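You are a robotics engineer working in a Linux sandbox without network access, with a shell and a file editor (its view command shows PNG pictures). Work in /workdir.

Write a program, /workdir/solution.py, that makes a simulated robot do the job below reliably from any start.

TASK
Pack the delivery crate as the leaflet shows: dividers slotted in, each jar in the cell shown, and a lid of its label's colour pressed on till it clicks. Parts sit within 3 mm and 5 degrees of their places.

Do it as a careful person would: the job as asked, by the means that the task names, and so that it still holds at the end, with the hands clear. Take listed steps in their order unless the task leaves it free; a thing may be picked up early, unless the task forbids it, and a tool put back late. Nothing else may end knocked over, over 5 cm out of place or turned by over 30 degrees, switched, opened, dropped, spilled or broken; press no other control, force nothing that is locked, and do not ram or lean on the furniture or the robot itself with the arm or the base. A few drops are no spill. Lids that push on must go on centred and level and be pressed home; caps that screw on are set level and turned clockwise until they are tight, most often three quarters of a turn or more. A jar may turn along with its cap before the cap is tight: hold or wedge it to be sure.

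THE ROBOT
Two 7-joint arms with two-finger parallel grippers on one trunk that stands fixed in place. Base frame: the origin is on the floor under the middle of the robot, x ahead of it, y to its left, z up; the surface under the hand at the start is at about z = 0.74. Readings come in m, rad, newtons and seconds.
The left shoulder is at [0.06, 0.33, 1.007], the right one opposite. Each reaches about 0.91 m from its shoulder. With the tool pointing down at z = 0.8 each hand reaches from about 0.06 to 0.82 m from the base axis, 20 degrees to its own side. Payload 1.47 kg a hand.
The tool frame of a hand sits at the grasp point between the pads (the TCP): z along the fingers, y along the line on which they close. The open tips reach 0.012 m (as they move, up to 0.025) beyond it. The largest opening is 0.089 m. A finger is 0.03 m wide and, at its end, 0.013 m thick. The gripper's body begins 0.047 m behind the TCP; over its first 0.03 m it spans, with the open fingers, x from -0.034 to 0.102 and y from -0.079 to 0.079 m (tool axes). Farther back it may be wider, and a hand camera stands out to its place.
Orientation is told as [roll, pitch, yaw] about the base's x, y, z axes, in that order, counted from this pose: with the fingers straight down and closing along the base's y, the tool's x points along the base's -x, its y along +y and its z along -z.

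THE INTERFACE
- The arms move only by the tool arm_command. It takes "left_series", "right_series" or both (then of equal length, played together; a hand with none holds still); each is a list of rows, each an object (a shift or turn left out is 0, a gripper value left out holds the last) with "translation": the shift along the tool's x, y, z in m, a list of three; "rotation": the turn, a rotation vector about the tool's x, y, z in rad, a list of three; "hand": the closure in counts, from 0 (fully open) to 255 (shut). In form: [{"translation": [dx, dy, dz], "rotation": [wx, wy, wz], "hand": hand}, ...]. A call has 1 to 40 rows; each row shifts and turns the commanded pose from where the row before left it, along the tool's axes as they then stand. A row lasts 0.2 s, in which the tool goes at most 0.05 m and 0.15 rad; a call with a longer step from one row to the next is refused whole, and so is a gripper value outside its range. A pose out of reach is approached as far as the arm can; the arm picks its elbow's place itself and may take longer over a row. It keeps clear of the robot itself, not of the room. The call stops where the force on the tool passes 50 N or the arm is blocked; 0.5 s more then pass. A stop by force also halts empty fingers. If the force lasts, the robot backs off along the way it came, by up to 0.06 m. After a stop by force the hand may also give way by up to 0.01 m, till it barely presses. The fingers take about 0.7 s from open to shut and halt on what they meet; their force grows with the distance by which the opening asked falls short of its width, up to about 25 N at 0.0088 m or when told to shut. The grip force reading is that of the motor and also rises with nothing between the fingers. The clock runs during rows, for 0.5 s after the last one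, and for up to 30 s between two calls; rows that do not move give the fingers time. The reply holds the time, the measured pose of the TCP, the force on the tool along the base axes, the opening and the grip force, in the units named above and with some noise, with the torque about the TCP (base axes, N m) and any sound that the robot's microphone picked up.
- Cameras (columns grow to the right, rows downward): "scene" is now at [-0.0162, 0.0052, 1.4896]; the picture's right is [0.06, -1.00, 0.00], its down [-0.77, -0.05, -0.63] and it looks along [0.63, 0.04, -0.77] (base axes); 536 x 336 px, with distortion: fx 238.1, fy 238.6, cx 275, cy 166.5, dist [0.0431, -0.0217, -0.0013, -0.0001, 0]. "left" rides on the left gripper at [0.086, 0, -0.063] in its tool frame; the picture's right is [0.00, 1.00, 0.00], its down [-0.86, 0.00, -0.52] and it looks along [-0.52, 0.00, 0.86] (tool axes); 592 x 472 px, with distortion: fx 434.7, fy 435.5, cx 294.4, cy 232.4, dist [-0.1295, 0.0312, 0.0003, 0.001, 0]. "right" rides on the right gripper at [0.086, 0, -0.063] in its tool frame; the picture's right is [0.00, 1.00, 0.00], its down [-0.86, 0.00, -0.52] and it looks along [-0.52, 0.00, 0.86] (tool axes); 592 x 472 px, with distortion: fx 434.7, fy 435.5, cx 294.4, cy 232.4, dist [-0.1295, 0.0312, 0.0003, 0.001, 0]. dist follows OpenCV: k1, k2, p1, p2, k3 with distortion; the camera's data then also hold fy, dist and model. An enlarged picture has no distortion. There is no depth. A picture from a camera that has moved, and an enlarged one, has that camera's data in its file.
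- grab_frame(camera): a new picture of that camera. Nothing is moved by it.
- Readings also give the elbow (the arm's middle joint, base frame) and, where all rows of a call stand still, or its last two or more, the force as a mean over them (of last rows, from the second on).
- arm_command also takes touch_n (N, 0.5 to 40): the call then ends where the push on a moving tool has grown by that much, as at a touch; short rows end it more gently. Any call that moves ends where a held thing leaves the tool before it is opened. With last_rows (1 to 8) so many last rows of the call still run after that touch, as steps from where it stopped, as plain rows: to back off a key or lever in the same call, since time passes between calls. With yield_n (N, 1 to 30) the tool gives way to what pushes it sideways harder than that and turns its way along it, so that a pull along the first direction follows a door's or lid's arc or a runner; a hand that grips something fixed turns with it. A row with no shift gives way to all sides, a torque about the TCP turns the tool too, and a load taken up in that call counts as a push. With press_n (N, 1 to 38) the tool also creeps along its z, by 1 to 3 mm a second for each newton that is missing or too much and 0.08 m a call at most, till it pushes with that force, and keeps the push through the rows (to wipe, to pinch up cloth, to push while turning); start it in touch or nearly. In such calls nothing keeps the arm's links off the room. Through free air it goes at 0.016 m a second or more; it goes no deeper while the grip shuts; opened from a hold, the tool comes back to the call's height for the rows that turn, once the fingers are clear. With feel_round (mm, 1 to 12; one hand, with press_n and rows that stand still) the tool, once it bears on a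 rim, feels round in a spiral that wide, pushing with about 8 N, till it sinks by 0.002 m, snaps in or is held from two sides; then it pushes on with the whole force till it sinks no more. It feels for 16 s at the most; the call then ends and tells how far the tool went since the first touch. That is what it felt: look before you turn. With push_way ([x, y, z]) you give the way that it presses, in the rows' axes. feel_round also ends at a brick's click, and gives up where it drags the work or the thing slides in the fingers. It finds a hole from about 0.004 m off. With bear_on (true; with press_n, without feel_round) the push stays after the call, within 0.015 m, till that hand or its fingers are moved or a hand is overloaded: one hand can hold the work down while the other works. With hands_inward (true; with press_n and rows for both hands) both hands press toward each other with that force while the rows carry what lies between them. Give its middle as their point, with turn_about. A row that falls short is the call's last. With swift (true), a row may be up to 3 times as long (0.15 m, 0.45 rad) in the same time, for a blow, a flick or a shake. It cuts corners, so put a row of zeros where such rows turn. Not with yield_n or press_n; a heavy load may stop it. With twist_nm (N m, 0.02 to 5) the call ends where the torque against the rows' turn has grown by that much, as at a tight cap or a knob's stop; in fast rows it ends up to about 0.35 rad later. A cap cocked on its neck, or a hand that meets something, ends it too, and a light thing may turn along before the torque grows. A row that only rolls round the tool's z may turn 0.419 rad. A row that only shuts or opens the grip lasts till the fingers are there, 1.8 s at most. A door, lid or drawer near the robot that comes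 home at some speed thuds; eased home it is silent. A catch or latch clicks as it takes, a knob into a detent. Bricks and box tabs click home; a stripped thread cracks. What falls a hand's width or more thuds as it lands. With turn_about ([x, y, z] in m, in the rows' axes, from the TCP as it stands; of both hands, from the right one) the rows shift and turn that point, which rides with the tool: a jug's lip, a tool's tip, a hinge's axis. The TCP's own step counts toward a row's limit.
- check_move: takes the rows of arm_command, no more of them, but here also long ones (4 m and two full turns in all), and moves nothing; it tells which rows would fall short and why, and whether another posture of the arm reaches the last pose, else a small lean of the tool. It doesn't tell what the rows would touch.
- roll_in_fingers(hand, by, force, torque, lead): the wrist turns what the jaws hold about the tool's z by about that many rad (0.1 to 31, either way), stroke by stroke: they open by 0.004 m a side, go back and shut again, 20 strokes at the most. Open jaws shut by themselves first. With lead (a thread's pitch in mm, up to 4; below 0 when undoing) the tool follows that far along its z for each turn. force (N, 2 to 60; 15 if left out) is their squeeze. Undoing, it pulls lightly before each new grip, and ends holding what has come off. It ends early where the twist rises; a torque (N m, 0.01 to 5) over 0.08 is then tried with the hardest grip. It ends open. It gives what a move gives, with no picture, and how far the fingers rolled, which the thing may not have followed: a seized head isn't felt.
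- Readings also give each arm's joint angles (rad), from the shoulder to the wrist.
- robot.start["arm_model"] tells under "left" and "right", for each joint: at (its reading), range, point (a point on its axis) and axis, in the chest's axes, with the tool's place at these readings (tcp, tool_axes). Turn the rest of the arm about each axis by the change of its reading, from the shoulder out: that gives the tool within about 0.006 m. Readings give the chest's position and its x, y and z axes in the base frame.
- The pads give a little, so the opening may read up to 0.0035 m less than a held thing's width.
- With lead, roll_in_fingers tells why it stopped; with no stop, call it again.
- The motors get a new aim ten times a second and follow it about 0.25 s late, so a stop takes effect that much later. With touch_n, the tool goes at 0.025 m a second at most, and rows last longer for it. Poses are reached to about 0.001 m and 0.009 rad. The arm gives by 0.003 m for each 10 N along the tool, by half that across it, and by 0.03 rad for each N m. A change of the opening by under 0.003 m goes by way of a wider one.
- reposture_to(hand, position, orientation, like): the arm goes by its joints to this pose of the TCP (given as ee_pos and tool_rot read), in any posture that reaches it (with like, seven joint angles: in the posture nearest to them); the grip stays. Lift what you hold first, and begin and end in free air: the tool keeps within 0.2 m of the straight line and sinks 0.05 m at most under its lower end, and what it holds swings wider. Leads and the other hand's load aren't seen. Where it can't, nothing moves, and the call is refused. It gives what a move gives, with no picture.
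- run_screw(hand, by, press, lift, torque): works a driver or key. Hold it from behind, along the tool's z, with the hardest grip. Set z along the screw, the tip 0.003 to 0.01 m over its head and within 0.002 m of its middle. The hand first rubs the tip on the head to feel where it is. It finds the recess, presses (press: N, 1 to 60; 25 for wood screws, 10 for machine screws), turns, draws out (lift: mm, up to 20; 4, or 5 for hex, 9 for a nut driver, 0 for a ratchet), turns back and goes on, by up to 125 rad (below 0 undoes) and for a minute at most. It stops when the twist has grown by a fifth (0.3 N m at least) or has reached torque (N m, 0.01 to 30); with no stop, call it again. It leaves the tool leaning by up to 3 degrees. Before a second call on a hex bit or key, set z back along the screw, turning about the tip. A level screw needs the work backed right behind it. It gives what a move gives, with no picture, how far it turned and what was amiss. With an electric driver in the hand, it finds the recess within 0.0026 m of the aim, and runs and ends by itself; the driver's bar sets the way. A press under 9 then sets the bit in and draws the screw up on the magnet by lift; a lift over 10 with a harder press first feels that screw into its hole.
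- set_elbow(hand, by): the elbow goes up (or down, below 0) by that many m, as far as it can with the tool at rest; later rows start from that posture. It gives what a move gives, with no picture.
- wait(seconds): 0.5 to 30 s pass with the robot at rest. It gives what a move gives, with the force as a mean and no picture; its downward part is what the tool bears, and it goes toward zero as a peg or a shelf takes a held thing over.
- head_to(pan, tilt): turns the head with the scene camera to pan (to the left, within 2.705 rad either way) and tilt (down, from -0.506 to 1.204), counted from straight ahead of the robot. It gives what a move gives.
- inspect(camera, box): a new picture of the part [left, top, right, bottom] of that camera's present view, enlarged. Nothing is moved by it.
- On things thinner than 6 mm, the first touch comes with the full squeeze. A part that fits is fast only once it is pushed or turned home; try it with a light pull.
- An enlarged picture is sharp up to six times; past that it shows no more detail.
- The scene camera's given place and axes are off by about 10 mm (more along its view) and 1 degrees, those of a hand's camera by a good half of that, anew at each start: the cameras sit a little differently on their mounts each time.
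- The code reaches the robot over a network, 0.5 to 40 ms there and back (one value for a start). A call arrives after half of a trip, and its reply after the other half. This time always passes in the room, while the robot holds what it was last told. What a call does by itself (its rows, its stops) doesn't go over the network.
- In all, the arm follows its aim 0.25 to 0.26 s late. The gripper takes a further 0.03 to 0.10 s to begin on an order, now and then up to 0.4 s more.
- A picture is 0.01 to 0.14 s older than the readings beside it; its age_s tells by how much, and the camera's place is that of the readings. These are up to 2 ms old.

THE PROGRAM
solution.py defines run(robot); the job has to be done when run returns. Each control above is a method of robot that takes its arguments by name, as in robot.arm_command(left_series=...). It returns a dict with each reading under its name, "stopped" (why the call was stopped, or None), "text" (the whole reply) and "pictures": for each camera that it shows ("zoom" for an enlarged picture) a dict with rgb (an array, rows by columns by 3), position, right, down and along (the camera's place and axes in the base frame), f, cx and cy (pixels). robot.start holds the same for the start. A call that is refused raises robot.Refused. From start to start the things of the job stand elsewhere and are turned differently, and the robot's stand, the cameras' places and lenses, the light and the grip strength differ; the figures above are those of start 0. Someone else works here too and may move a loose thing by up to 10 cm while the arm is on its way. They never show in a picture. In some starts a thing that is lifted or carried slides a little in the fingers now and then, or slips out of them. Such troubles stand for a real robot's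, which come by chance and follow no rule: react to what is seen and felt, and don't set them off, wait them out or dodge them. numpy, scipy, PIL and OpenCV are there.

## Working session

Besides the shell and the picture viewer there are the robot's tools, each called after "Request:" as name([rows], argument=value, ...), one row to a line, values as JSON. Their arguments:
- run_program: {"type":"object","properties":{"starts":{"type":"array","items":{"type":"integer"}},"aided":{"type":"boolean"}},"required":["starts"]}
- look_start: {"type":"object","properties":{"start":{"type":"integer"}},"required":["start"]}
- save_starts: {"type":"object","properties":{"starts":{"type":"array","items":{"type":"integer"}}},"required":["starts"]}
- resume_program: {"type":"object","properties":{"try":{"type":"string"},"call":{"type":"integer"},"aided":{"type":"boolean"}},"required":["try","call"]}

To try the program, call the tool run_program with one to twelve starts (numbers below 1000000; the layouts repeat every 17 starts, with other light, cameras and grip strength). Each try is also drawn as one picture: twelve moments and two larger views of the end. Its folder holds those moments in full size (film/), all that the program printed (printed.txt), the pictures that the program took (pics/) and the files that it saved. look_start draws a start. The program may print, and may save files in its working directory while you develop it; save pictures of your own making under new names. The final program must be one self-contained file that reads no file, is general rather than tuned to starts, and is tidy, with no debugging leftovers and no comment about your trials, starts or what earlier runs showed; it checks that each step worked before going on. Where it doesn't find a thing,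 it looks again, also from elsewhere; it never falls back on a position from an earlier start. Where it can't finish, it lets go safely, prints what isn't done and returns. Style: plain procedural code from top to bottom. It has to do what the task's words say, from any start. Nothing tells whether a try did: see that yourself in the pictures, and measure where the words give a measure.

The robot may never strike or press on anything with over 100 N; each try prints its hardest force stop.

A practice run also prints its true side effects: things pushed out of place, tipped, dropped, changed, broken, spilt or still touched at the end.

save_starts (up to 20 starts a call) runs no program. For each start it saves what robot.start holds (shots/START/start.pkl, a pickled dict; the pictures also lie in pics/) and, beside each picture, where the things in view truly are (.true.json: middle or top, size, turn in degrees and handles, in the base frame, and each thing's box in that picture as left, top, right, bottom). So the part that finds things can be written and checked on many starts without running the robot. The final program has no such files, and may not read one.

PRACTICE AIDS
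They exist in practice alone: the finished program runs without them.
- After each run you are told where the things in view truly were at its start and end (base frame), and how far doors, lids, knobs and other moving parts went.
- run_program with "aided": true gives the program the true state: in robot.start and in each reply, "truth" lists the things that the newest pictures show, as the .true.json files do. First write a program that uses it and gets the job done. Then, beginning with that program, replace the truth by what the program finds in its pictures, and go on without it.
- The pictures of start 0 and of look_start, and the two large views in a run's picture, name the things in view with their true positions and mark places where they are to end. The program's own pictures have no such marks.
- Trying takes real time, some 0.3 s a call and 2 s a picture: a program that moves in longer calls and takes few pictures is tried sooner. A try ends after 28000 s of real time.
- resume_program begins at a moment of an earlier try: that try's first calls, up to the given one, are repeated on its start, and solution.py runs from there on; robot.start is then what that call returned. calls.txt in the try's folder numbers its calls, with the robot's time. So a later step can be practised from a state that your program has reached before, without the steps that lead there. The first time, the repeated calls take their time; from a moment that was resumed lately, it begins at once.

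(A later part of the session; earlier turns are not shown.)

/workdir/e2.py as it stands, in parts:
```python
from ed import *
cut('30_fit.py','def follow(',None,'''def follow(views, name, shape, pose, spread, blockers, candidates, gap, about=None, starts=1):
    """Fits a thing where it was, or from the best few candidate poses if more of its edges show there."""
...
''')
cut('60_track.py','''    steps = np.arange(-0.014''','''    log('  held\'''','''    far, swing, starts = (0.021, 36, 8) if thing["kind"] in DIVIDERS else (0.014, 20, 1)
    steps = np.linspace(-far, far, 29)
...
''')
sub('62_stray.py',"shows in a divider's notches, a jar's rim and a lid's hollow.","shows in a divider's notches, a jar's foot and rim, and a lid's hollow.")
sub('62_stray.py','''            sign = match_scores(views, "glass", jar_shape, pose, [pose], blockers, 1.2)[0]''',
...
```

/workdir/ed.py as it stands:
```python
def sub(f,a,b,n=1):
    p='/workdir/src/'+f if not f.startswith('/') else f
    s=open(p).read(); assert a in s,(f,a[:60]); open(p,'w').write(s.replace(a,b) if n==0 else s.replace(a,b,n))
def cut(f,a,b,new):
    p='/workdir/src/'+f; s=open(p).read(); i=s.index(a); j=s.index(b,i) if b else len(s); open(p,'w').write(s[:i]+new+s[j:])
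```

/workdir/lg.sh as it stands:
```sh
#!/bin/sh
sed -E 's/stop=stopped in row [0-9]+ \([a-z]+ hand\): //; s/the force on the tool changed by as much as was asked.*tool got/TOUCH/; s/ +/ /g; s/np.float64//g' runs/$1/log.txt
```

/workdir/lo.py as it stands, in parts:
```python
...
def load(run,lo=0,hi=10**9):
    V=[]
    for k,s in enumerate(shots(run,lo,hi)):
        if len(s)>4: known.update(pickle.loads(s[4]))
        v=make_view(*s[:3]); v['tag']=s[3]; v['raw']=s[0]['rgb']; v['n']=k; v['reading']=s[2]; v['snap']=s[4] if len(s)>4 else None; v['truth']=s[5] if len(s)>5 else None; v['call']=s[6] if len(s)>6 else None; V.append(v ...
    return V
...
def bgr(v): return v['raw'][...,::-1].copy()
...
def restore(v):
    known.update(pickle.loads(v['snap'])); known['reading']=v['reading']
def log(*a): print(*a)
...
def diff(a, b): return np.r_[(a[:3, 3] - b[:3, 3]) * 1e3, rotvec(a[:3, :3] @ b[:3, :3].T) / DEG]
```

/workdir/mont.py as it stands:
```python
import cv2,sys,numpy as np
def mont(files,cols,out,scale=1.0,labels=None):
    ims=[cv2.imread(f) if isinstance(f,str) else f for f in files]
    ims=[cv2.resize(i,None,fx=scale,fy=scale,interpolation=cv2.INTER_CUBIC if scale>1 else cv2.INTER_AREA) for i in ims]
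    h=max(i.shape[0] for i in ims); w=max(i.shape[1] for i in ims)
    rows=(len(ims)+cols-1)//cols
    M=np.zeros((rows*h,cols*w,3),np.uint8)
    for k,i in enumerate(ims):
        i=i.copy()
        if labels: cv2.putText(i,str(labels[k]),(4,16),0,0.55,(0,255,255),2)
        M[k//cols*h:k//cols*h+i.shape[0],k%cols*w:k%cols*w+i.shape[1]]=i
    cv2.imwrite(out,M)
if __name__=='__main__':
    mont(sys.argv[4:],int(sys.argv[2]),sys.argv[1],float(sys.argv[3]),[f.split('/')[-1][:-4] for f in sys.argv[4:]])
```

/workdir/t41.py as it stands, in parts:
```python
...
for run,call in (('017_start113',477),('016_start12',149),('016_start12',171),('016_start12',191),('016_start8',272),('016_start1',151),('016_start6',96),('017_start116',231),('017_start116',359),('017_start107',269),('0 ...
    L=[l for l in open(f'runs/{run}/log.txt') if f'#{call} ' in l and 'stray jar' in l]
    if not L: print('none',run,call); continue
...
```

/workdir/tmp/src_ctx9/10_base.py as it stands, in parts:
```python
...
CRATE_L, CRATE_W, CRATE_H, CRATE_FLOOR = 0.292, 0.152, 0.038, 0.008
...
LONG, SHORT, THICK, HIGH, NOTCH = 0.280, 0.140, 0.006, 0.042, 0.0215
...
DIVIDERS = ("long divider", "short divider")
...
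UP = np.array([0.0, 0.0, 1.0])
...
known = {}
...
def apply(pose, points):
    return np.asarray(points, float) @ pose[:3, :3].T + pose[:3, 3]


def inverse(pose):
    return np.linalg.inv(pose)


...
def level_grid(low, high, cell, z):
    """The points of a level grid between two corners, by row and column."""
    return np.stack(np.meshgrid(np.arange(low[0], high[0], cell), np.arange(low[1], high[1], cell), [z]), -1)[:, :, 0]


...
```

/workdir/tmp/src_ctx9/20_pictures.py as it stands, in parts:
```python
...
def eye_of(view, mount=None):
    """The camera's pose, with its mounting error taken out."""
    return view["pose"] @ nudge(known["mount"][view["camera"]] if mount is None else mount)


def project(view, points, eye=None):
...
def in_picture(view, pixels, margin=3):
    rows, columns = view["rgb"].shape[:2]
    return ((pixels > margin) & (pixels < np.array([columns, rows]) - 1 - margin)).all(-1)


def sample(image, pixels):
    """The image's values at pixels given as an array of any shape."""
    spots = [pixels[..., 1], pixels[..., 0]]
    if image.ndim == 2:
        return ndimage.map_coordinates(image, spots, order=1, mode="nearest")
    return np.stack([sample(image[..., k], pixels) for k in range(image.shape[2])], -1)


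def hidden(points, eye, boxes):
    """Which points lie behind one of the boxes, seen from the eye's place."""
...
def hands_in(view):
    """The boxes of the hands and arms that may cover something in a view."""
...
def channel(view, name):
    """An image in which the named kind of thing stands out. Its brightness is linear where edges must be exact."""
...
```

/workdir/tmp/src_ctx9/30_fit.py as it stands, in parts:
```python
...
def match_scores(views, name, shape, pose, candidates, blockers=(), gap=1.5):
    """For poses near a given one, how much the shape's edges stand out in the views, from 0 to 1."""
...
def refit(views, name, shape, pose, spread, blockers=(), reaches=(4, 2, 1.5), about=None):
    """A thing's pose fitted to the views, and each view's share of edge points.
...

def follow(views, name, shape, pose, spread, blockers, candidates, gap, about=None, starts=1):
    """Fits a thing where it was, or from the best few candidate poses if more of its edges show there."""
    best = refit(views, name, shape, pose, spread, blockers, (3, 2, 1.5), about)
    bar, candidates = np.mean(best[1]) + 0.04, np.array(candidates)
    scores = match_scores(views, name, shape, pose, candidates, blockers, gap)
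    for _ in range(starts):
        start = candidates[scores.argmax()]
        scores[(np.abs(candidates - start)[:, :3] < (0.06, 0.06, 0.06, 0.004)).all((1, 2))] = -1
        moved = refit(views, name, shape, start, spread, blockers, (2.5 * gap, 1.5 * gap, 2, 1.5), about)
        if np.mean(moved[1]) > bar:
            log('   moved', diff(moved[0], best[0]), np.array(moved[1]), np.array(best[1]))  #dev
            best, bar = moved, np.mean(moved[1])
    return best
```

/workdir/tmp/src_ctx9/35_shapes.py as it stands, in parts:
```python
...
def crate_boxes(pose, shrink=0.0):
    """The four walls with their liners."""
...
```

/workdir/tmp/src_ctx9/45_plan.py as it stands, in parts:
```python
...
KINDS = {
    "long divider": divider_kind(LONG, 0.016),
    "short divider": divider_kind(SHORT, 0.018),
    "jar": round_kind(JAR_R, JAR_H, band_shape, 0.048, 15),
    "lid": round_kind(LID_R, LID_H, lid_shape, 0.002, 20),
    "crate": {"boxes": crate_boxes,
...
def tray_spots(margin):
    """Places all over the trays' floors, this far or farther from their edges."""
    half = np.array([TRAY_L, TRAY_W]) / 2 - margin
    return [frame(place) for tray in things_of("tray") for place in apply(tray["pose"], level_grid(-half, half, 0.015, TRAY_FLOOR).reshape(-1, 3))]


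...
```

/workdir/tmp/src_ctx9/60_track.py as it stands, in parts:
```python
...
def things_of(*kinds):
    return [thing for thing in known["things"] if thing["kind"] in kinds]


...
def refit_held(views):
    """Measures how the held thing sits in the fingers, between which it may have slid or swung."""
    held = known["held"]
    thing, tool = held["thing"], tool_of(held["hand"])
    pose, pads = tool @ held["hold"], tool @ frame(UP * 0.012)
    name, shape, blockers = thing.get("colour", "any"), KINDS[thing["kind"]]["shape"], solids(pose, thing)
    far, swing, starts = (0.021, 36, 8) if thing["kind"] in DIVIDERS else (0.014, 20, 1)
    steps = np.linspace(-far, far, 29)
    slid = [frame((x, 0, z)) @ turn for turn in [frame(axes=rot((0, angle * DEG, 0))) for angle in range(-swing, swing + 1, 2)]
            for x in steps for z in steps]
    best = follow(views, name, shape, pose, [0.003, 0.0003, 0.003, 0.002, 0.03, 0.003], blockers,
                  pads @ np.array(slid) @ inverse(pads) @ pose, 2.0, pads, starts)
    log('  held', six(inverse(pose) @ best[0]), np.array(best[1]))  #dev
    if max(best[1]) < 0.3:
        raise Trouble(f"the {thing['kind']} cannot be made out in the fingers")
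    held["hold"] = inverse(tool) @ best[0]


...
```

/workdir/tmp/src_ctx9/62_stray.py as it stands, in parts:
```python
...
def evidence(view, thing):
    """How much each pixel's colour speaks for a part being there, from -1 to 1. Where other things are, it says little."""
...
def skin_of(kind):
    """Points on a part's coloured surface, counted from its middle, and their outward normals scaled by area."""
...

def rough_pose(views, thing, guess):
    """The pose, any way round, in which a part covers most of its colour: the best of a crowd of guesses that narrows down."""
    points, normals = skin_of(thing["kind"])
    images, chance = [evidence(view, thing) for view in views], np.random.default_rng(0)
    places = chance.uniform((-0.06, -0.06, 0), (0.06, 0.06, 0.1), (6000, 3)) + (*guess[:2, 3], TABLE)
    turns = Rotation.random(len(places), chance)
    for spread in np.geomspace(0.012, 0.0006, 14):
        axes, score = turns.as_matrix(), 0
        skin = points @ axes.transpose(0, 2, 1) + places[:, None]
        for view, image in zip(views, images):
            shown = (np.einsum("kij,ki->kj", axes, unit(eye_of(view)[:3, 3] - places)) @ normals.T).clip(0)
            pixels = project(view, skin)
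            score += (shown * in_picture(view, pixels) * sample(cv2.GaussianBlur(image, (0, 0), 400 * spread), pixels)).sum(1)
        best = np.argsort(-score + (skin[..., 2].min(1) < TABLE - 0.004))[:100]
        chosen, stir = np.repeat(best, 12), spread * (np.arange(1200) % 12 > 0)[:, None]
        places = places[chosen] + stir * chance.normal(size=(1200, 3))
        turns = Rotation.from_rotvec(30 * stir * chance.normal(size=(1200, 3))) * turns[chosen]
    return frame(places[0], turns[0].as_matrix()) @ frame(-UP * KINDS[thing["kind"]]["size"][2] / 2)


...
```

```bash
cd /workdir; cat t45.py; cat src/50_motion.py; for r in runs/0*; do n=$(grep -c "faceon" $r/log.txt 2>/dev/null); done; ls runs | tr '\n' ' '
```

```text
exec(open("lo.py").read())
for call in (106,123,140):
    V=load('017_start111',call,call); restore(V[-1]); t=time.time(); refit_held(V); print('%.1fs'%(time.time()-t))
# ---------------------------------------------------------------- moving

def tool_of(hand):
    return tool_in(known["reading"], hand)


def rows_along(hand, poses, step=0.04):
    """The rows that lead from pose to pose in straight lines."""
    rows = []
    for a, b in zip(poses, poses[1:]):
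        (tip_a, yaw_a), (tip_b, yaw_b) = tip_and_yaw(hand, a), tip_and_yaw(hand, b)
        turn = np.hypot(np.linalg.norm(tip_b - tip_a), yaw_b - yaw_a)
        count = int(max(np.linalg.norm(b[:3, 3] - a[:3, 3]) / step, turn / 0.135)) + 1
        last = a
        for share in np.arange(1, count + 1) / count:
            now = frame(a[:3, 3] + share * (b[:3, 3] - a[:3, 3]),
                        rot(tip_a + share * (tip_b - tip_a)) @ rot(UP * (yaw_a + share * (yaw_b - yaw_a))) @ DOWN)
            change = inverse(last) @ now
            rows.append({"translation": change[:3, 3].tolist(), "rotation": rotvec(change[:3, :3]).tolist()})
            last = now
    return rows


def rows_by(hand, shift, step):
    """The rows of a straight shift, given in the base's axes."""
    count = int(np.linalg.norm(shift) / step) + 1
    return [{"translation": (np.asarray(shift) @ tool_of(hand)[:3, :3] / count).tolist()} for _ in range(count)]


def rest(count):
    return [{} for _ in range(count)]


def take_reading(reading):
    """Notes a reply and returns why its call stopped, or None. Raises Trouble if the held thing is gone."""
    known["reading"] = reading
    known["heard"] += str(reading.get("heard", ""))
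    if known["held"]:
        hand, thing = known["held"]["hand"], known["held"]["thing"]
        if reading[hand + "_width"] < 0.5 * known["held"]["width"] or "left the tool" in (reading["stopped"] or ""):
            log('SLIP', thing["kind"], six(held_pose()), st(hand))  #dev
            if "place" not in thing:
                thing.update(pose=flat(*held_pose()[:2, 3], TABLE), astray=True)
            known["held"] = None
            raise Trouble("it slipped out of the fingers")
    return reading["stopped"]


def holds(hand):
    return known["held"] is not None and known["held"]["hand"] == hand


def held_pose():
    return tool_of(known["held"]["hand"]) @ known["held"]["hold"]


def play(robot, hand, rows, **options):
    for first in range(0, len(rows), 40):
        stopped = take_reading(robot.arm_command(**{hand + "_series": rows[first:first + 40]}, **options))
        if stopped:
            return stopped
    return None


def move(robot, hand, *poses, step=0.04):
    """Goes through free air to the last of the poses."""
    def arrived():
        miss = inverse(tool_of(hand)) @ poses[-1]
        return np.linalg.norm(miss[:3, 3]) < 0.003 and np.linalg.norm(rotvec(miss[:3, :3])) < 0.03

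    stopped = play(robot, hand, rows_along(hand, (tool_of(hand),) + poses, step) + rest(3))
    if not stopped and not arrived():
        stopped = play(robot, hand, rest(4))
    for raise_elbow in (False, True):
        if not stopped and not arrived():
            log('  short', diff(tool_of(hand), poses[-1]), known["reading"][hand + "_joint angles"])  #dev
            if raise_elbow:
                take_reading(robot.set_elbow(hand=hand, by=0.2))
            stopped = play(robot, hand, rows_along(hand, (tool_of(hand), poses[-1]), step / 2) + rest(4))
    if stopped or not arrived():
        raise Stuck(f"the {hand} arm did not arrive")


def reposture(robot, hand, tool, like):
    offset = known["offset"][hand]
    angles = Rotation.from_matrix(rot(-offset[3:]) @ tool[:3, :3] @ DOWN).as_euler("xyz")
    try:
        take_reading(robot.reposture_to(hand=hand, position=(tool[:3, 3] - offset[:3]).tolist(),
                                        orientation=angles.tolist(), like=list(like)))
    except robot.Refused:
        log('  refused')  #dev
        move(robot, hand, tool)


def settle(robot, hand, goal, near=0.0005, tries=4):
    """Brings the tool, which is in free air and close by, as near to a pose as the arm's smallest steps allow."""
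    aim = goal
    for _ in range(tries):
        reposture(robot, hand, aim, known["reading"][hand + "_joint angles"])
        miss = tool_of(hand) @ inverse(goal)
        turn = rotvec(miss[:3, :3])
        if apart(tool_of(hand), goal) < near and abs(turn[2]) < 6 * near:
            return
        aim = frame(goal[:3, 3], rot(-0.5 * turn) @ aim[:3, :3])


def feel_to(robot, hand, place, force, step):
    """Goes gently to a place, and tells whether it touched something on the way."""
    return bool(play(robot, hand, rows_by(hand, place - tool_of(hand)[:3, 3], step) + rest(1), touch_n=force))


def lower(robot, hand, z, force, step):
    """Goes gently straight down to a height, and tells whether it touched something on the way."""
    place = tool_of(hand)[:3, 3]
    return place[2] > z and feel_to(robot, hand, np.r_[place[:2], z], force, step)


def lift(robot, hand, by):
    """Raises the tool, gently at first."""
    start = min(by, 0.03)
    if play(robot, hand, rows_by(hand, UP * start, 0.006) + rows_by(hand, UP * (by - start), 0.025) + rest(1)):
        raise Trouble(f"the {hand} hand caught on something")


def force_after(robot, hand, shift, still):
    """Makes a small shift, stands still for some rows and returns the force on the tool."""
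    play(robot, hand, rows_by(hand, shift, 0.003) + rest(still))
    return np.array(known["reading"].get(hand + "_mean force", known["reading"][hand + "_contact_force"]))


def set_opening(robot, hand, width):
    counts = np.interp(width, [0, 0.012, 0.026, 0.047, 0.068, WIDE_OPEN], [255, 220, 180, 120, 60, 0])
    play(robot, hand, [{"hand": int(counts)}] + rest(2))
    return known["reading"][hand + "_width"]


def look(robot, camera, window=None):
    if window is None:
        picture = robot.grab_frame(camera=camera)["pictures"][camera]
    else:
        picture = robot.inspect(camera=camera, box=[int(side) for side in window])["pictures"]["zoom"]
    return make_view(picture, camera, known["reading"])


def zoom(robot, low, high):
    """The scene camera's enlarged picture of a box in the room."""
    pixels = project(known["scene"], np.array(list(itertools.product(*zip(low, high)))))
    return look(robot, "scene", np.r_[np.maximum(pixels.min(0), 0), np.minimum(pixels.max(0), known["scene"]["rgb"].shape[1::-1])])


def park_pose(hand):
    """A place out of the other hand's way and out of the scene camera's view; with a load, over the table."""
    return tool_at((0.47, SIDE[hand] * 0.43, 0.93) if holds(hand) else (0.30, SIDE[hand] * 0.52, 1.05), SIDE[hand] * 90 * DEG)


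def travel(robot, hand, goal):
    """Goes to a pose over the tops of all things, and only straight out and back near the leaflet."""
    if apart(goal, park_pose(hand)) > 0.02:
        park(robot, OTHER[hand])
    start = tool_of(hand)
    way = [shifted(pose, (0.62 - pose[0, 3], 0, max(0, 0.93 - pose[2, 3]))) for pose in (start, goal) if pose[0, 3] > 0.7]
    move(robot, hand, *way, goal)


def park(robot, *hands):
    """Takes hands to their parking places, where an arm that has wound itself up gets its elbow up again."""
    for hand in hands:
        pose = frame(park_pose(hand)[:3, 3], (tool_of(hand) if holds(hand) else park_pose(hand))[:3, :3])
        stuck = False
        if apart(tool_of(hand), pose) > 0.02:
            try:
                travel(robot, hand, pose)
            except Stuck:
                stuck = True
                play(robot, hand, rows_by(hand, UP * max(1.0 - tool_of(hand)[2, 3], 0), 0.02))
        joints = np.array(known["reading"][hand + "_joint angles"])
        if stuck or joints[5] < 0 or (not holds(hand) and np.abs(joints - ELBOW_UP).max() > 0.8):
            reposture(robot, hand, shifted(pose, UP * max(1.0 - pose[2, 3], 0)), ELBOW_UP)


002_start0 004_start14 005_start0 006_start0 006_start13 006_start14 006_start2 007_start0 007_start5 008_start0 009_start16 009_start5 009_start8 010_start16 011_start16 012_start16 013_start18 013_start20 013_start31 014_start34 014_start35 014_start36 014_start38 014_start39 014_start48 015_start51 016_start0 016_start1 016_start11 016_start12 016_start14 016_start15 016_start2 016_start3 016_start5 016_start6 016_start8 016_start9 017_start102 017_start103 017_start104 017_start105 017_start107 017_start109 017_start111 017_start113 017_start114 017_start115 017_start116 017_start117 018_start14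 018_start31 018_start48 018_start65 018_start82 018_start99 019_start14 019_start31 019_start48 019_start65 019_start82 019_start99 020_start172 020_start174 020_start175 020_start176 020_start178 020_start179 020_start180 020_start181 020_start182 020_start184 020_start186 020_start201 
```

```bash
cd /workdir; python3 - <<'E'
from ed import *
cut('30_fit.py','def follow(',None,'''def follow(views, name, shape, pose, spread, blockers, candidates, gap, about=None, starts=1, bonus=lambda pose: 0):
    """Fits a thing where it was, or from the best few candidate poses if its share of edges and its bonus are greater there."""
    best = refit(views, name, shape, pose, spread, blockers, (3, 2, 1.5), about)
    bar, candidates = np.mean(best[1]) + bonus(best[0]) + 0.04, np.array(candidates)
    log('   stay', np.array(best[1]), '%.2f' % bonus(best[0])) if starts > 1 else None  #dev
    scores = match_scores(views, name, shape, pose, candidates, blockers, gap)
    for _ in range(starts):
        start = candidates[scores.argmax()]
        scores[(np.abs(candidates - start)[:, :3] < (0.06, 0.06, 0.06, 0.004)).all((1, 2))] = -1
        moved = refit(views, name, shape, start, spread, blockers, (2.5 * gap, 1.5 * gap, 2, 1.5), about)
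        log('      cand', diff(moved[0], pose), np.array(moved[1]), '%.2f' % bonus(moved[0])) if starts > 1 and known.get('verbose') else None  #dev
        if np.mean(moved[1]) + bonus(moved[0]) > bar:
            log('   moved', diff(moved[0], best[0]), np.array(moved[1]), np.array(best[1]), '%.2f' % bonus(moved[0]))  #dev
            best, bar = moved, np.mean(moved[1]) + bonus(moved[0])
    return best


''')
sub('60_track.py','''                  pads @ np.array(slid) @ inverse(pads) @ pose, 2.0, pads, starts)''','''                  pads @ np.array(slid) @ inverse(pads) @ pose, 2.0, pads, starts, lambda pose: weight * on_colour(views, thing, pose))''')
sub('60_track.py','''    far, swing, starts = (0.021, 36, 8) if thing["kind"] in DIVIDERS else (0.014, 20, 1)
''','''    # The crate behind a divider has edges that run the same way, so its colour has to count as well.
    far, swing, starts, weight = (0.021, 36, 8, 1) if thing["kind"] in DIVIDERS else (0.014, 20, 1, 0)
''')
sub('62_stray.py','''def rough_pose(''','''def on_colour(views, thing, pose):
    """How well a part at a pose lies on its own colour in the views, from -1 to 1."""
    skin = apply(pose, skin_of(thing["kind"])[0] + UP * KINDS[thing["kind"]]["size"][2] / 2)
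    return np.mean([sample(evidence(view, thing), project(view, skin)) for view in views])


def rough_pose(''')
E
cat > t53.py <<'E'
exec(open("lo.py").read())
import re
from multiprocessing import Pool
def one(a):
    run,call=a; out=[]
    globals()['log']=lambda *a: out.append(' '.join(str(x) for x in a))
    try:
        V=load(run,call,call)
        if not V or V[-1]['tag']!='faceon': return ''
        restore(V[-1]); known['verbose']=len(sys.argv)>1; known.setdefault('felt',[]); refit_held(V[-1:])
    except Exception as e: out.append(repr(e))
    old=[l.strip() for l in open(f'runs/{run}/log.txt') if f'#{call} ' in l and 'held' in l]
    return f'{run} {call} {known["held"]["thing"]["kind"]} OLD {old}\n'+'\n'.join(out)
jobs=[]
for run in sorted(os.listdir('runs')):
    if run<'016' or not os.path.exists(f'runs/{run}/log.txt'): continue
    L=open(f'runs/{run}/log.txt').read()
    cs=[int(c) for c in re.findall(r'#(\d+) +held \[[^\]]*\] \[[0-9. ]{2,5}\]',L)]
    end=re.findall(r'#(\d+) +(?:grasp|found) jar',L)
    first_jar=[int(c) for c in re.findall(r'#(\d+) +grasp jar',L)]
    cs=[c for c in cs if not first_jar or c<first_jar[0]]
    jobs+=[(run,c) for c in cs[:7]]
print(len(jobs))
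if len(sys.argv)>1: jobs=[(sys.argv[1],int(c)) for c in sys.argv[2:]]
with Pool(2) as p:
    for o in p.imap(one,jobs):
        if o: print(o,flush=True)
E
python3 t53.py | sed -E 's/ +/ /g' | cut -c1-170
```

```text
16
020_start174 107 short divider OLD ['248.1 #107 held [-0.17 0.01 14.98 -0. 4.05 -0. ] [1.]']
 stay [0.95] 0.31
 held [-0.35 -0.03 -3. 0. 1.87 -0.02] [0.95]
020_start174 125 short divider OLD ['281.4 #125 held [ 0.21 -0. -0.19 -0. 0.1 -0. ] [0.97]']
 stay [0.97] 0.17
 moved [ -0.06 -0.59 -17.58 -1.28 0. 0.01] [1.] [0.97] 0.29
 moved [-0.02 0.65 1.24 1.65 0. 0. ] [1.] [1.] 0.30
 held [ 0.11 -0.01 -16.54 -0. 0.47 0.01] [1.]
020_start174 142 short divider OLD ['314.5 #142 held [-0.2 0. 0.23 0. 0.04 -0. ] [1.]']
 stay [1.] 0.17
 moved [ -0.06 -0.96 -18.23 -2.41 0.01 0. ] [1.] [1.] 0.29
 moved [-0.01 0.66 1.27 1.85 -0.01 0.01] [1.] [1.] 0.29
 held [ 0.09 -0. -16.73 0. -0.52 0.01] [1.]
020_start174 162 short divider OLD ['349.7 #162 held [ 0.09 -0. -0.08 -0. 0.08 -0. ] [1.]']
 stay [1.] 0.17
 moved [ -0.06 -0.43 -17.67 -1.23 -0. 0.01] [1.] [1.] 0.29
 moved [-0.02 0.64 1.29 1.69 0.01 0. ] [1.] [1.] 0.30
 held [ -0.06 -0.01 -16.46 -0. 0.54 0.01] [1.]
020_start174 179 short divider OLD ['382.2 #179 held [-0.09 -0. 0.09 -0. -0.1 -0. ] [0.97]']
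 stay [0.97] 0.17
 moved [ -0.05 -0.14 -16.87 -0.41 -0. 0.01] [1.] [0.97] 0.29
 held [ 0.14 -0. -16.77 -0. -0.51 0.01] [1.]
020_start174 200 short divider OLD ['421.0 #200 held [ 0.01 0. 0.24 0. 0.07 -0. ] [1.]']
 stay [1.] 0.17
 moved [ 0.03 -0.6 -17.5 -1.47 -0.02 0. ] [1.] [1.] 0.29
 moved [-0.05 0.9 1.73 2.23 0.02 0. ] [1.] [1.] 0.29
 held [ -0.34 -0.02 -15.53 -0. 0.83 0.01] [1.]
020_start174 217 short divider OLD ['454.7 #217 held [ 0.05 -0. -0.23 -0. 0.15 -0. ] [1.]']
 stay [1.] 0.17
 moved [ 0.07 -0.71 -17.73 -1.51 -0. 0. ] [1.] [1.] 0.29
 moved [-0.03 0.72 1.38 1.8 0.01 0.01] [1.] [1.] 0.29
 held [ -0.03 -0.01 -16.59 -0. 0.44 0.01] [1.]
020_start175 187 long divider OLD ['549.2 #187 held [-6.61 -0.01 -2.49 -0. -1.65 0. ] [0.56]']
 stay [0.4] -0.23
 moved [ 0.18 -4.59 -3.31 1.76 0.03 0.02] [0.56] [0.4] -0.23
 held [-6.61 -0.01 -2.49 -0. -1.65 0. ] [0.56]
020_start175 204 long divider OLD ['580.3 #204 held [-9.57 -0.03 0.18 0. 0.31 0.01] [0.62]']
 stay [0.55] -0.26
 moved [ 0.32 -9.11 0. 0.02 0. -0.01] [0.62] [0.55] -0.26
 held [-9.57 -0.03 0.18 0. 0.31 0.01] [0.62]
020_start175 220 long divider OLD ['608.6 #220 held [-1.42 0.01 -0.59 0.01 0.34 -0.03] [0.66]']
 stay [0.66] -0.24
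 held [-1.42 0.01 -0.59 0.01 0.34 -0.03] [0.66]
020_start175 319 short divider OLD ['878.8 #319 held [ 8.02 0.01 -3.5 0. 1.25 -0.01] [0.93]']
 stay [0.58] -0.09
 moved [-0.23 7.03 -1.12 -1.57 -0.06 -0.01] [0.93] [0.58] -0.11
 held [ 8.02 0.01 -3.5 0. 1.25 -0.01] [0.93]
020_start175 337 short divider OLD ['907.6 #337 held [ 1.31 0.01 17.2 0. -3.49 -0. ] [0.97]']
 stay [0.9] -0.12
 moved [-0.05 0.71 17.71 3.4 0.1 -0. ] [0.97] [0.9] -0.06
 held [ 1.31 0.01 17.2 0. -3.49 -0. ] [0.97]
020_start175 344 short divider OLD ['926.6 #344 held [ 0.09 -0.01 0.75 -0. 0.48 0. ] [1.]']
 stay [1.] -0.05
 held [ 0.09 -0.01 0.75 -0. 0.48 0. ] [1.]
020_start175 351 short divider OLD ['946.1 #351 held [-0.09 0. -0.19 0. 0.12 -0. ] [1.]']
 stay [1.] -0.05
 held [-0.09 0. -0.19 0. 0.12 -0. ] [1.]
020_start180 225 short divider OLD ['476.1 #225 held [-0.02 0.02 0.48 0. -0.21 -0. ] [0.98]']
 stay [0.98] 0.16
 held [-0.02 0.02 0.48 0. -0.21 -0. ] [0.98]
020_start184 85 long divider OLD ['204.6 #85 held [ 0.22 0.04 -5.55 0.03 -0.02 -0.03] [0.96]']
 stay [0.61] 0.41
 moved [ 0.07 -0.05 -6.8 -0.04 -0.04 -0.01] [0.96] [0.61] 0.55
 moved [-0.05 0.01 0.08 0.03 -0. 0.02] [0.96] [0.96] 0.55
 held [ 0.21 -0.01 -5.47 0.03 0.02 -0.01] [0.96]
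```

```bash
cd /workdir; cat > t54.py <<'E'
exec(open("lo.py").read())
ims=[];labs=[]
for run,c in (('020_start175',337),('020_start174',107),('020_start180',225),('020_start184',85)):
    V=load(run,c,c); v=V[-1]; restore(v)
    ims+=[bgr(v),cv2.cvtColor((channel(v,'board')*255).astype(np.uint8),cv2.COLOR_GRAY2BGR),cv2.cvtColor(((evidence(v,known['held']['thing'])+1)*127).astype(np.uint8),cv2.COLOR_GRAY2BGR)]; labs+=[run,'board','ev']
mont(ims,3,'tmp/a.png',1,labs)
E
python3 t54.py; ./lg.sh 020_start174 | sed -n '/grasp short/,/PLACED short/p' | head -80 | cut -c1-150
```

```text
 196.5 #78 grasp short divider None left [671.72 -6.62 788.95] lean 0 yaw 91 room 6.0
 204.8 #82 moved [-0.07 -0.01 -0.01 -0. -0.01 0.23] [0.95] [0.91]
 204.8 #82 thing short divider [-0.44 0.27 -0. -0. -0.02 0.23] [0.95] z 745.9
 211.9 #86 shut [ 0.19 0.08 -0.53] stop=None F=[0.2, 0.17, 0.13] T=[-0.01, 0.0, 0.01] w=5.9 g=26 
 220.6 #91 crate [ 0.03 -0.05 0.01] [0.95 0.96]
 223.9 #95 try 0.0 0 [-0.55 0.27 44.18 -0.1 0.09 0.19]
 227.1 #97 at 0.038 [-0.05 0.27 38.78] False -0.00 F=[0.13, -0.18, -0.26] T=[0.0, 0.0,
 231.8 #99 at 0.024 [-0.15 -0.03 24.78] False 0.01 F=[0.11, -0.12, -0.03] T=[0.01, 0.0
 235.4 #101 at 0.016 [-0.05 0.07 15.88] False 0.04 F=[0.34, -0.02, -0.3] T=[-0.05, 0.0
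 239.4 #103 at 0.005 [ 0.15 -0.13 5.28] False -0.22 F=[-0.74, 0.28, 2.1] T=[-0.01, -0.2
 248.1 #107 moved [ 0.03 -0.26 17.98 2.18 0. 0.01] [1.] [0.95]
 248.1 #107 held [-0.17 0.01 14.98 -0. 4.05 -0. ] [1.]
 258.7 #112 crate [-0.16 0.03 0.02] [0.88 0.96]
 260.5 #114 try -0.0005 0 [ 0.34 0.36 44.46 0.13 0.07 0. ]
 263.7 #116 at 0.038 [-0.06 -0.64 37.36] False -0.00 F=[-0.12, -0.06, 0.09] T=[0.01, 0.0
 268.2 #118 at 0.024 [-0.56 -0.34 25.16] False -0.08 F=[1.57, 0.08, 0.17] T=[0.03, -0.08
 272.7 #121 at 0.016 [-0.26 -0.34 18.66] True 0.06 F=[0.21, 0.27, 0.32] T=[-0.01, 0.06
 281.4 #125 held [ 0.21 -0. -0.19 -0. 0.1 -0. ] [0.97]
 292.7 #130 crate [-0.04 -0.08 0.03] [0.89 0.96]
 293.8 #131 try -0.0005 0.0005 [ 0.31 0.22 44.4 -0. -0.07 -0.12]
 297.0 #133 at 0.038 [ 0.01 0.42 38.3 ] False 0.05 F=[-0.08, 0.12, -0.21] T=[-0.01, 0.
 301.4 #135 at 0.024 [-0.19 0.42 23.8 ] False 0.02 F=[0.09, -0.41, -0.25] T=[0.0, 0.02
 305.8 #138 at 0.016 [-0.09 0.22 18.9 ] True 0.04 F=[0.08, -0.04, 0.36] T=[0.02, 0.04
 314.5 #142 held [-0.2 0. 0.23 0. 0.04 -0. ] [1.]
 325.6 #147 crate [ 0.04 0. -0.02] [0.86 0.93]
 329.1 #151 try -0.0005 -0.0005 [-0.18 0.3 44.12 -0.12 0.09 0.07]
 332.3 #153 at 0.038 [ 0.02 0.2 38.12] False 0.03 F=[-0.16, 0.13, 0.04] T=[0.0, 0.03,
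 336.7 #155 at 0.024 [-0.78 0.5 24.22] False 0.03 F=[1.74, -0.04, -0.11] T=[0.0, 0.03
 340.9 #158 at 0.016 [-0.48 0.2 18.82] True 0.03 F=[-0.02, 0.13, 0.54] T=[0.04, 0.03
 349.7 #162 held [ 0.09 -0. -0.08 -0. 0.08 -0. ] [1.]
 360.3 #167 crate [-0.12 0.15 0.03] [0.87 0.94]
 361.4 #168 try -0.0005 0.001 [ 0.01 -0.03 44.94 -0.13 -0. 0.03]
 364.6 #170 at 0.038 [-0.39 -0.23 36.94] False 0.01 F=[-0.05, -0.3, -0.37] T=[-0.01, 0.
 368.8 #172 at 0.024 [-0.49 -0.23 23.84] False -0.03 F=[0.21, -0.22, -0.68] T=[-0.02, -0
 373.2 #175 at 0.016 [-0.09 -0.53 19.24] True 0.04 F=[-0.15, 0.18, 0.49] T=[0.0, 0.04,
 382.2 #179 held [-0.09 -0. 0.09 -0. -0.1 -0. ] [0.97]
 393.6 #184 crate [-0.06 0.05 0.01] [0.9 0.95]
 396.4 #187 try -0.0005 -0.001 [ 0.1 0.27 44.41 0.2 0.12 0.07]
 399.6 #189 at 0.038 [-0.1 0.37 37.81] False 0.04 F=[-0.2, 0.16, -0.11] T=[-0.03, 0.0
 404.0 #191 at 0.024 [-0.2 0.27 24.71] False -0.00 F=[0.32, 0.0, -0.09] T=[0.01, 0.0, 
 408.6 #194 at 0.016 [-0.4 0.47 18.81] True 0.05 F=[0.01, 0.19, 0.5] T=[0.01, 0.05, 
 411.1 #195 TROUBLE the divider did not go into its slots None 
 414.4 #197 crate [-0.23 -0.03 0.12] [0.98]
 421.0 #200 held [ 0.01 0. 0.24 0. 0.07 -0. ] [1.]
 432.6 #205 crate [ 0.21 -0.13 -0.09] [0.86 0.9 ]
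 433.9 #206 try 0.0 0 [ 0.33 0.07 44.75 0.22 0.27 0.05]
 437.1 #208 at 0.038 [-0.07 -0.13 37.75] False -0.00 F=[-0.01, 0.06, -0.18] T=[-0.03, 0.
 441.5 #210 at 0.024 [-0.27 -0.23 24.95] False -0.01 F=[-0.09, -0.19, -0.22] T=[0.01, -0
 445.7 #213 at 0.016 [-0.37 -0.23 19.05] True 0.03 F=[-0.27, 0.02, 0.7] T=[0.01, 0.03,
 454.7 #217 held [ 0.05 -0. -0.23 -0. 0.15 -0. ] [1.]
 465.4 #222 crate [-0.05 -0.13 0.03] [0.91 0.94]
 466.5 #223 try 0.0 0 [ 0.39 0.15 44.17 0.07 0. 0.13]
 469.7 #225 at 0.038 [-0.01 0.05 38.87] False 0.01 F=[-0.23, 0.06, -0.35] T=[-0.02, 0.
 474.4 #227 at 0.024 [ 0.09 0.15 24.67] False -0.00 F=[0.09, -0.1, -0.17] T=[0.01, 0.0,
 478.6 #230 at 0.016 [-0.61 -0.05 18.97] True 0.08 F=[-0.2, 0.04, 0.23] T=[0.01, 0.08,
 487.6 #234 held [-0.08 -0. -0.06 -0. 0.12 -0. ] [1.]
 498.6 #239 crate [-0.06 -0.09 0.03] [0.89 0.95]
 502.0 #243 try 0.0 0.0005 [-0.22 -0.07 44.62 0.29 -0.5 0.11]
 505.2 #245 at 0.038 [ 0.08 -0.57 38.32] False 0.01 F=[0.21, 0.17, -0.58] T=[0.0, 0.01,
 509.7 #247 at 0.024 [-0.02 -0.27 23.62] False 0.01 F=[-0.09, 0.06, -0.08] T=[-0.02, 0.
 513.8 #250 at 0.016 [-0.32 0.13 19.42] True 0.02 F=[-0.07, 0.27, 0.54] T=[-0.01, 0.0
 522.5 #254 held [-0.15 -0. 0.08 -0. -0.1 -0. ] [1.]
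 533.7 #259 crate [ 0.07 0.13 -0.03] [0.89 0.94]
 536.1 #262 try 0.0 -0.0005 [-0.29 0.31 44.89 0.12 0.12 -0.16]
 539.4 #264 at 0.038 [-0.29 0.51 37.89] False -0.02 F=[-0.06, 0.14, -0.12] T=[0.0, -0.0
 543.8 #266 at 0.024 [ 0.01 0.21 23.39] False 0.03 F=[-0.13, -0.1, -0.21] T=[0.02, 0.0
 547.8 #269 at 0.016 [-0.09 0.21 19.99] True -0.06 F=[0.04, -0.2, 0.37] T=[0.03, -0.06
 556.8 #273 moved [ 0.03 0.51 -16.68 0.54 -0.01 0.02] [1.] [0.94]
 556.8 #273 held [ -0.41 -0. -18.5 0.01 1.59 0. ] [1.]
 567.7 #278 crate [-0.14 -0.08 0.08] [0.94 0.97]
 569.0 #279 try 0.0 0.001 [ 0.11 -0.09 44.47 -0.11 -0.18 0.13]
 572.2 #281 at 0.038 [ 0.11 -0.19 37.77] False 0.04 F=[-0.24, -0.16, -0.19] T=[-0.02, 0
 576.6 #283 at 0.024 [ 0.01 -0.19 24.37] False 0.05 F=[-0.08, 0.1, -0.19] T=[0.01, 0.05
 580.0 #285 at 0.016 [ 0.31 -0.09 16.07] False 0.00 F=[0.04, -0.05, -0.03] T=[0.0, 0.0,
 584.0 #287 at 0.005 [0.21 0.01 4.97] False 0.03 F=[-0.01, -0.42, -0.25] T=[0.01, 0.
 586.1 #288 floor [ 0.71 -0.29 2.07] True
 593.7 #294 crate [ 0.52 0.02 -0.01] [0.94 0.96]
 593.7 #294 thing short divider [-0.48 0.33 -0.06 0.04 -0.03 0.01] [0.97 0.84] z 747.9
 593.7 #294 PLACED short divider None [ 0.39 0.67 0.03 0.04 -0.03] 0.8 0.0
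 603.9 #297 grasp short divider None right [708.31 -71.27 788.98] lean 0 yaw -89 room 6.0
```

View /workdir/tmp/a.png

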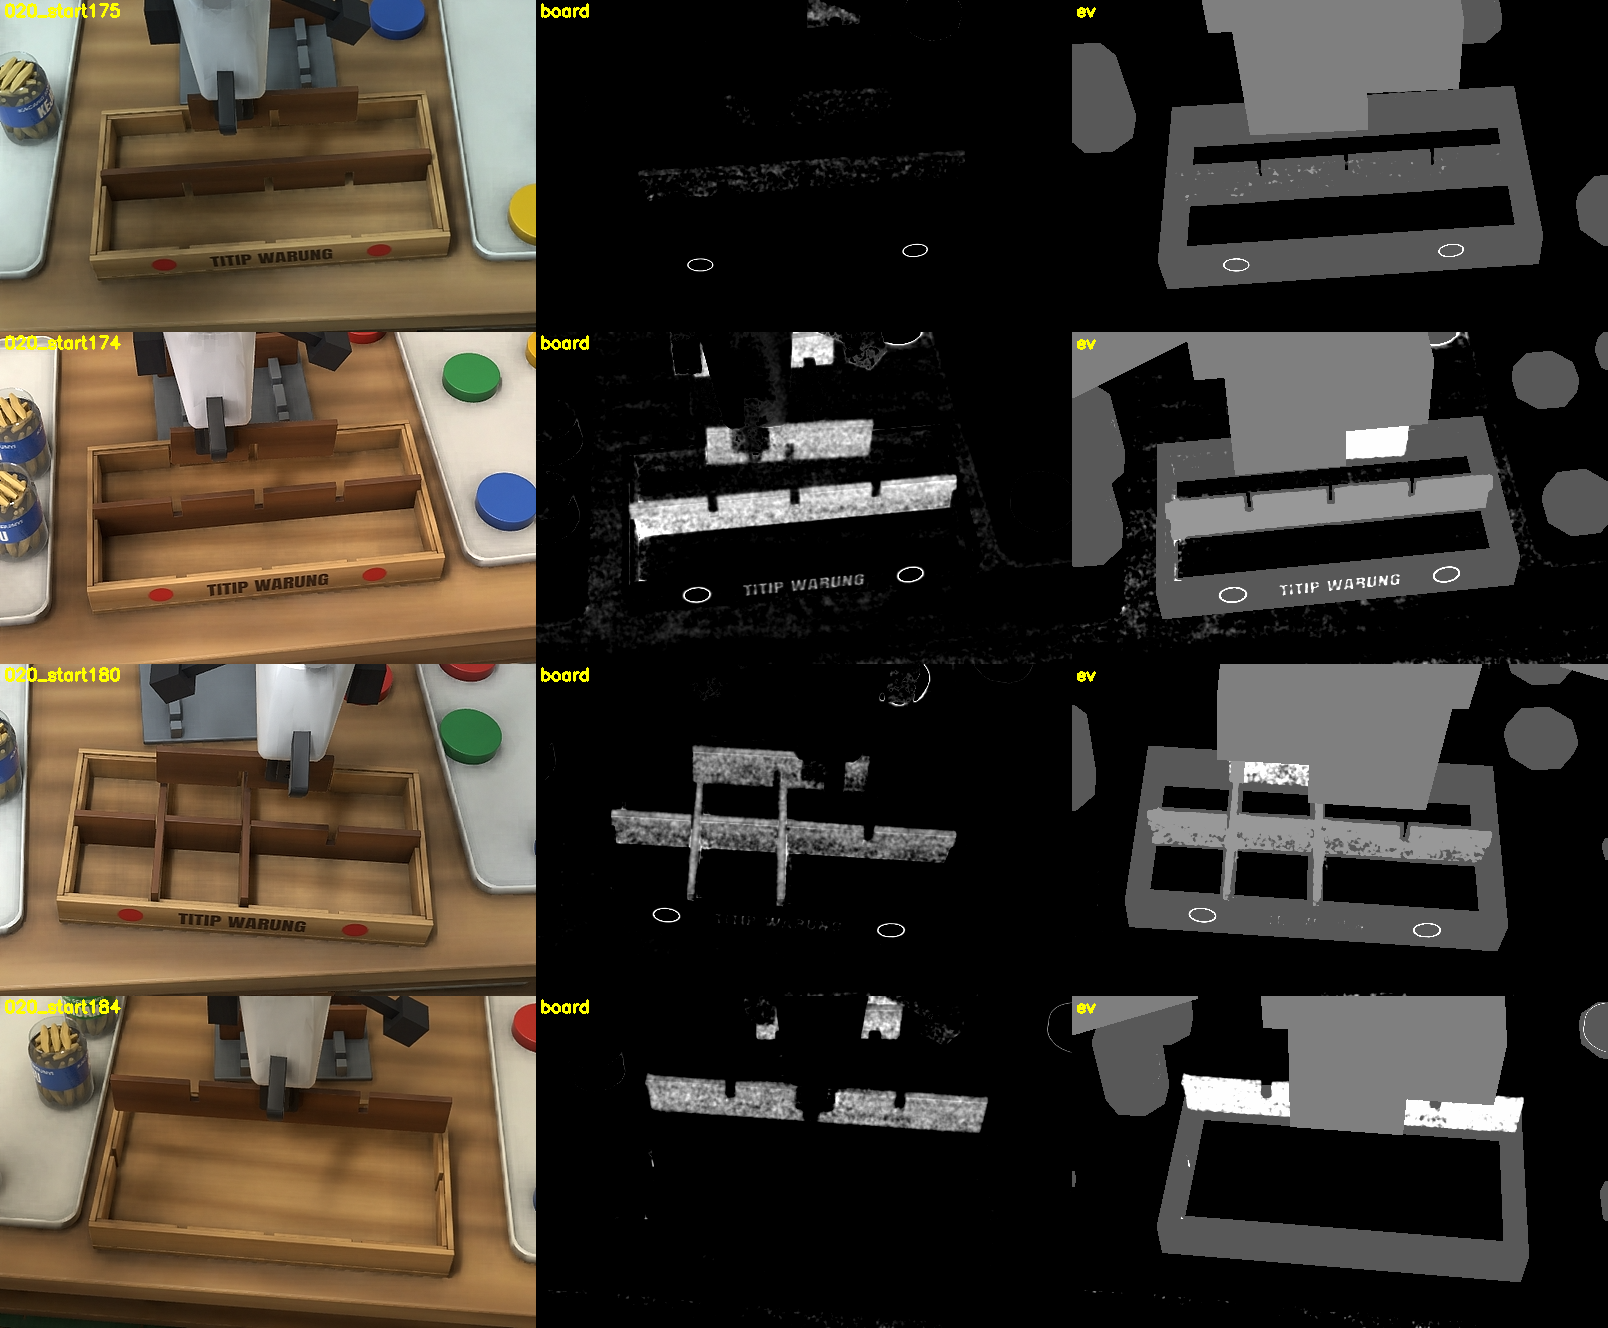

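```bash
cd /workdir; cat > t55.py <<'E'
exec(open("lo.py").read())
from multiprocessing import Pool
def med(v,pts,bl):
    px=project(v,pts); ok=in_picture(v,px)&~hidden(pts,eye_of(v)[:3,3],hands_in(v)+bl)
    return sample(v['rgb'],px[ok]) if ok.any() else np.zeros((0,3))
def one(run):
    try:
        V=load(run,1,140 if '175' in run else 62)
        restore(V[-1]); V=[v for v in V if v['tag'] in('zc','cal','zs')]
        crate=known['crate']['pose']; o=run
        floor=apply(crate,level_grid((-.12,-.055),(.12,.055),.005,CRATE_FLOOR).reshape(-1,3))
        tops=np.vstack([apply(t['pose'],[(x,0,HIGH) for x in np.arange(-.06,.06,.002) if abs(x)>.008]) for t in things_of(*DIVIDERS)])
        faces=np.vstack([apply(t['pose'],[(x,-.003,z) for x in np.arange(-.06,.06,.002) for z in (.03,.034) if abs(x)>.008]) for t in things_of(*DIVIDERS)])
        tr=np.array([s[:3,3] for s in tray_spots(.03)])
        for cam in('scene','left','right'):
            W=[v for v in V if v['camera']==cam]
            ch=lambda a: np.median(a[:,[0,2]]/a[:,[1]],0)
            f=ch(np.vstack([med(v,floor,crate_boxes(crate)) for v in W])); d=ch(np.vstack([med(v,faces if cam=='scene' else tops,[]) for v in W])); t=ch(np.vstack([med(v,tr,[]) for v in W]))
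            o+=' | %s d/f %s f/t %s'%(f,d/f,f/t)
        return o
    except Exception as e: return run+repr(e)
with Pool(2) as p:
    for o in p.imap(one,[r for r in sorted(os.listdir('runs')) if r[:3] in('017','020')]): print(o,flush=True)
E
python3 t55.py
```

```text
017_start102 | [1.69 0.39] d/f [1.7  0.78] f/t [1.62 0.46] | [1.71 0.46] d/f [1.31 1.13] f/t [1.59 0.52] | [1.55 0.49] d/f [1.36 1.06] f/t [1.52 0.56]
017_start103 | [1.65 0.39] d/f [1.74 0.75] f/t [1.64 0.45] | [1.69 0.43] d/f [1.31 1.11] f/t [1.6  0.51] | [1.58 0.49] d/f [1.37 1.06] f/t [1.54 0.54]
017_start104 | [1.53 0.44] d/f [1.74 0.81] f/t [1.59 0.46] | [1.39 0.52] d/f [1.26 1.17] f/t [1.58 0.52] | [1.46 0.53] d/f [1.35 1.06] f/t [1.49 0.57]
017_start105 | [1.69 0.4 ] d/f [1.75 0.73] f/t [1.61 0.46] | [1.5  0.46] d/f [1.33 1.12] f/t [1.6 0.5] | [1.62 0.48] d/f [1.35 1.06] f/t [1.52 0.56]
017_start107 | [1.98 0.34] d/f [1.94 0.55] f/t [1.66 0.44] | [1.85 0.39] d/f [1.31 1.1 ] f/t [1.63 0.5 ] | [1.64 0.45] d/f [1.37 1.07] f/t [1.53 0.53]
017_start109 | [1.56 0.43] d/f [1.76 0.72] f/t [1.61 0.46] | [1.57 0.51] d/f [1.31 1.12] f/t [1.58 0.53] | [1.46 0.54] d/f [1.35 1.06] f/t [1.51 0.58]
017_start111 | [1.7  0.41] d/f [1.7  0.78] f/t [1.65 0.45] | [1.55 0.47] d/f [1.31 1.16] f/t [1.61 0.5 ] | [1.63 0.48] d/f [1.33 1.12] f/t [1.56 0.52]
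017_start113 | [1.72 0.36] d/f [1.74 0.68] f/t [1.66 0.44] | [1.66 0.41] d/f [1.28 1.15] f/t [1.65 0.49] | [1.59 0.43] d/f [1.34 1.1 ] f/t [1.55 0.53]
017_start114 | [1.73 0.36] d/f [1.75 0.69] f/t [1.63 0.44] | [1.93 0.36] d/f [1.33 1.12] f/t [1.62 0.49] | [1.66 0.42] d/f [1.38 1.07] f/t [1.53 0.53]
017_start115 | [1.86 0.35] d/f [1.59 0.81] f/t [1.65 0.45] | [1.89 0.39] d/f [1.31 1.16] f/t [1.63 0.47] | [1.79 0.4 ] d/f [1.35 1.11] f/t [1.57 0.5 ]
017_start116 | [1.77 0.38] d/f [1.91 0.59] f/t [1.66 0.44] | [1.72 0.43] d/f [1.29 1.15] f/t [1.65 0.49] | [1.77 0.43] d/f [1.37 1.08] f/t [1.54 0.53]
017_start117 | [1.71 0.41] d/f [1.88 0.68] f/t [1.62 0.45] | [1.6  0.46] d/f [1.36 1.05] f/t [1.59 0.53] | [1.64 0.48] d/f [1.41 1.  ] f/t [1.52 0.57]
020_start172 | [1.6  0.42] d/f [1.67 0.83] f/t [1.59 0.46] | [1.7  0.44] d/f [1.3  1.14] f/t [1.59 0.52] | [1.54 0.5 ] d/f [1.37 1.05] f/t [1.51 0.56]
020_start174 | [1.77 0.39] d/f [1.69 0.85] f/t [1.62 0.46] | [1.83 0.43] d/f [1.34 1.11] f/t [1.61 0.5 ] | [1.64 0.48] d/f [1.41 1.02] f/t [1.55 0.54]
020_start175 | [1.37 0.44] d/f [1.66 0.84] f/t [1.61 0.46] | [1.65 0.43] d/f [1.27 1.14] f/t [1.57 0.52] | [1.47 0.48] d/f [1.35 1.03] f/t [1.5  0.57]
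020_start176 | [1.67 0.37] d/f [1.88 0.63] f/t [1.62 0.44] | [1.7  0.42] d/f [1.32 1.12] f/t [1.6  0.51] | [1.46 0.46] d/f [1.36 1.06] f/t [1.52 0.55]
020_start178 | [1.38 0.46] d/f [1.65 0.86] f/t [1.62 0.47] | [1.55 0.47] d/f [1.29 1.15] f/t [1.61 0.51] | [1.5  0.51] d/f [1.36 1.06] f/t [1.53 0.56]
020_start179 | [1.73 0.38] d/f [1.82 0.63] f/t [1.66 0.44] | [1.64 0.44] d/f [1.29 1.13] f/t [1.64 0.49] | [1.62 0.43] d/f [1.37 1.07] f/t [1.55 0.52]
020_start180 | [1.59 0.44] d/f [1.71 0.78] f/t [1.62 0.47] | [1.51 0.5 ] d/f [1.31 1.09] f/t [1.56 0.54] | [1.52 0.53] d/f [1.37 1.05] f/t [1.52 0.56]
020_start181 | [1.53 0.41] d/f [1.67 0.8 ] f/t [1.64 0.46] | [1.65 0.43] d/f [1.32 1.12] f/t [1.6  0.51] | [1.47 0.46] d/f [1.35 1.08] f/t [1.54 0.54]
020_start182 | [1.84 0.38] d/f [1.65 0.78] f/t [1.68 0.45] | [1.84 0.38] d/f [1.27 1.17] f/t [1.67 0.47] | [1.57 0.46] d/f [1.29 1.16] f/t [1.6 0.5]
020_start184 | [1.74 0.35] d/f [1.81 0.66] f/t [1.6  0.45] | [1.73 0.4 ] d/f [1.36 1.07] f/t [1.59 0.51] | [1.7  0.41] d/f [1.4  1.03] f/t [1.52 0.54]
020_start186 | [1.88 0.35] d/f [1.88 0.58] f/t [1.65 0.45] | [1.73 0.43] d/f [1.3  1.15] f/t [1.64 0.49] | [1.8  0.44] d/f [1.39 1.04] f/t [1.54 0.54]
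020_start201 | [1.81 0.35] d/f [1.77 0.71] f/t [1.6  0.45] | [1.88 0.37] d/f [1.34 1.09] f/t [1.62 0.49] | [1.89 0.39] d/f [1.44 1.01] f/t [1.54 0.53]
```

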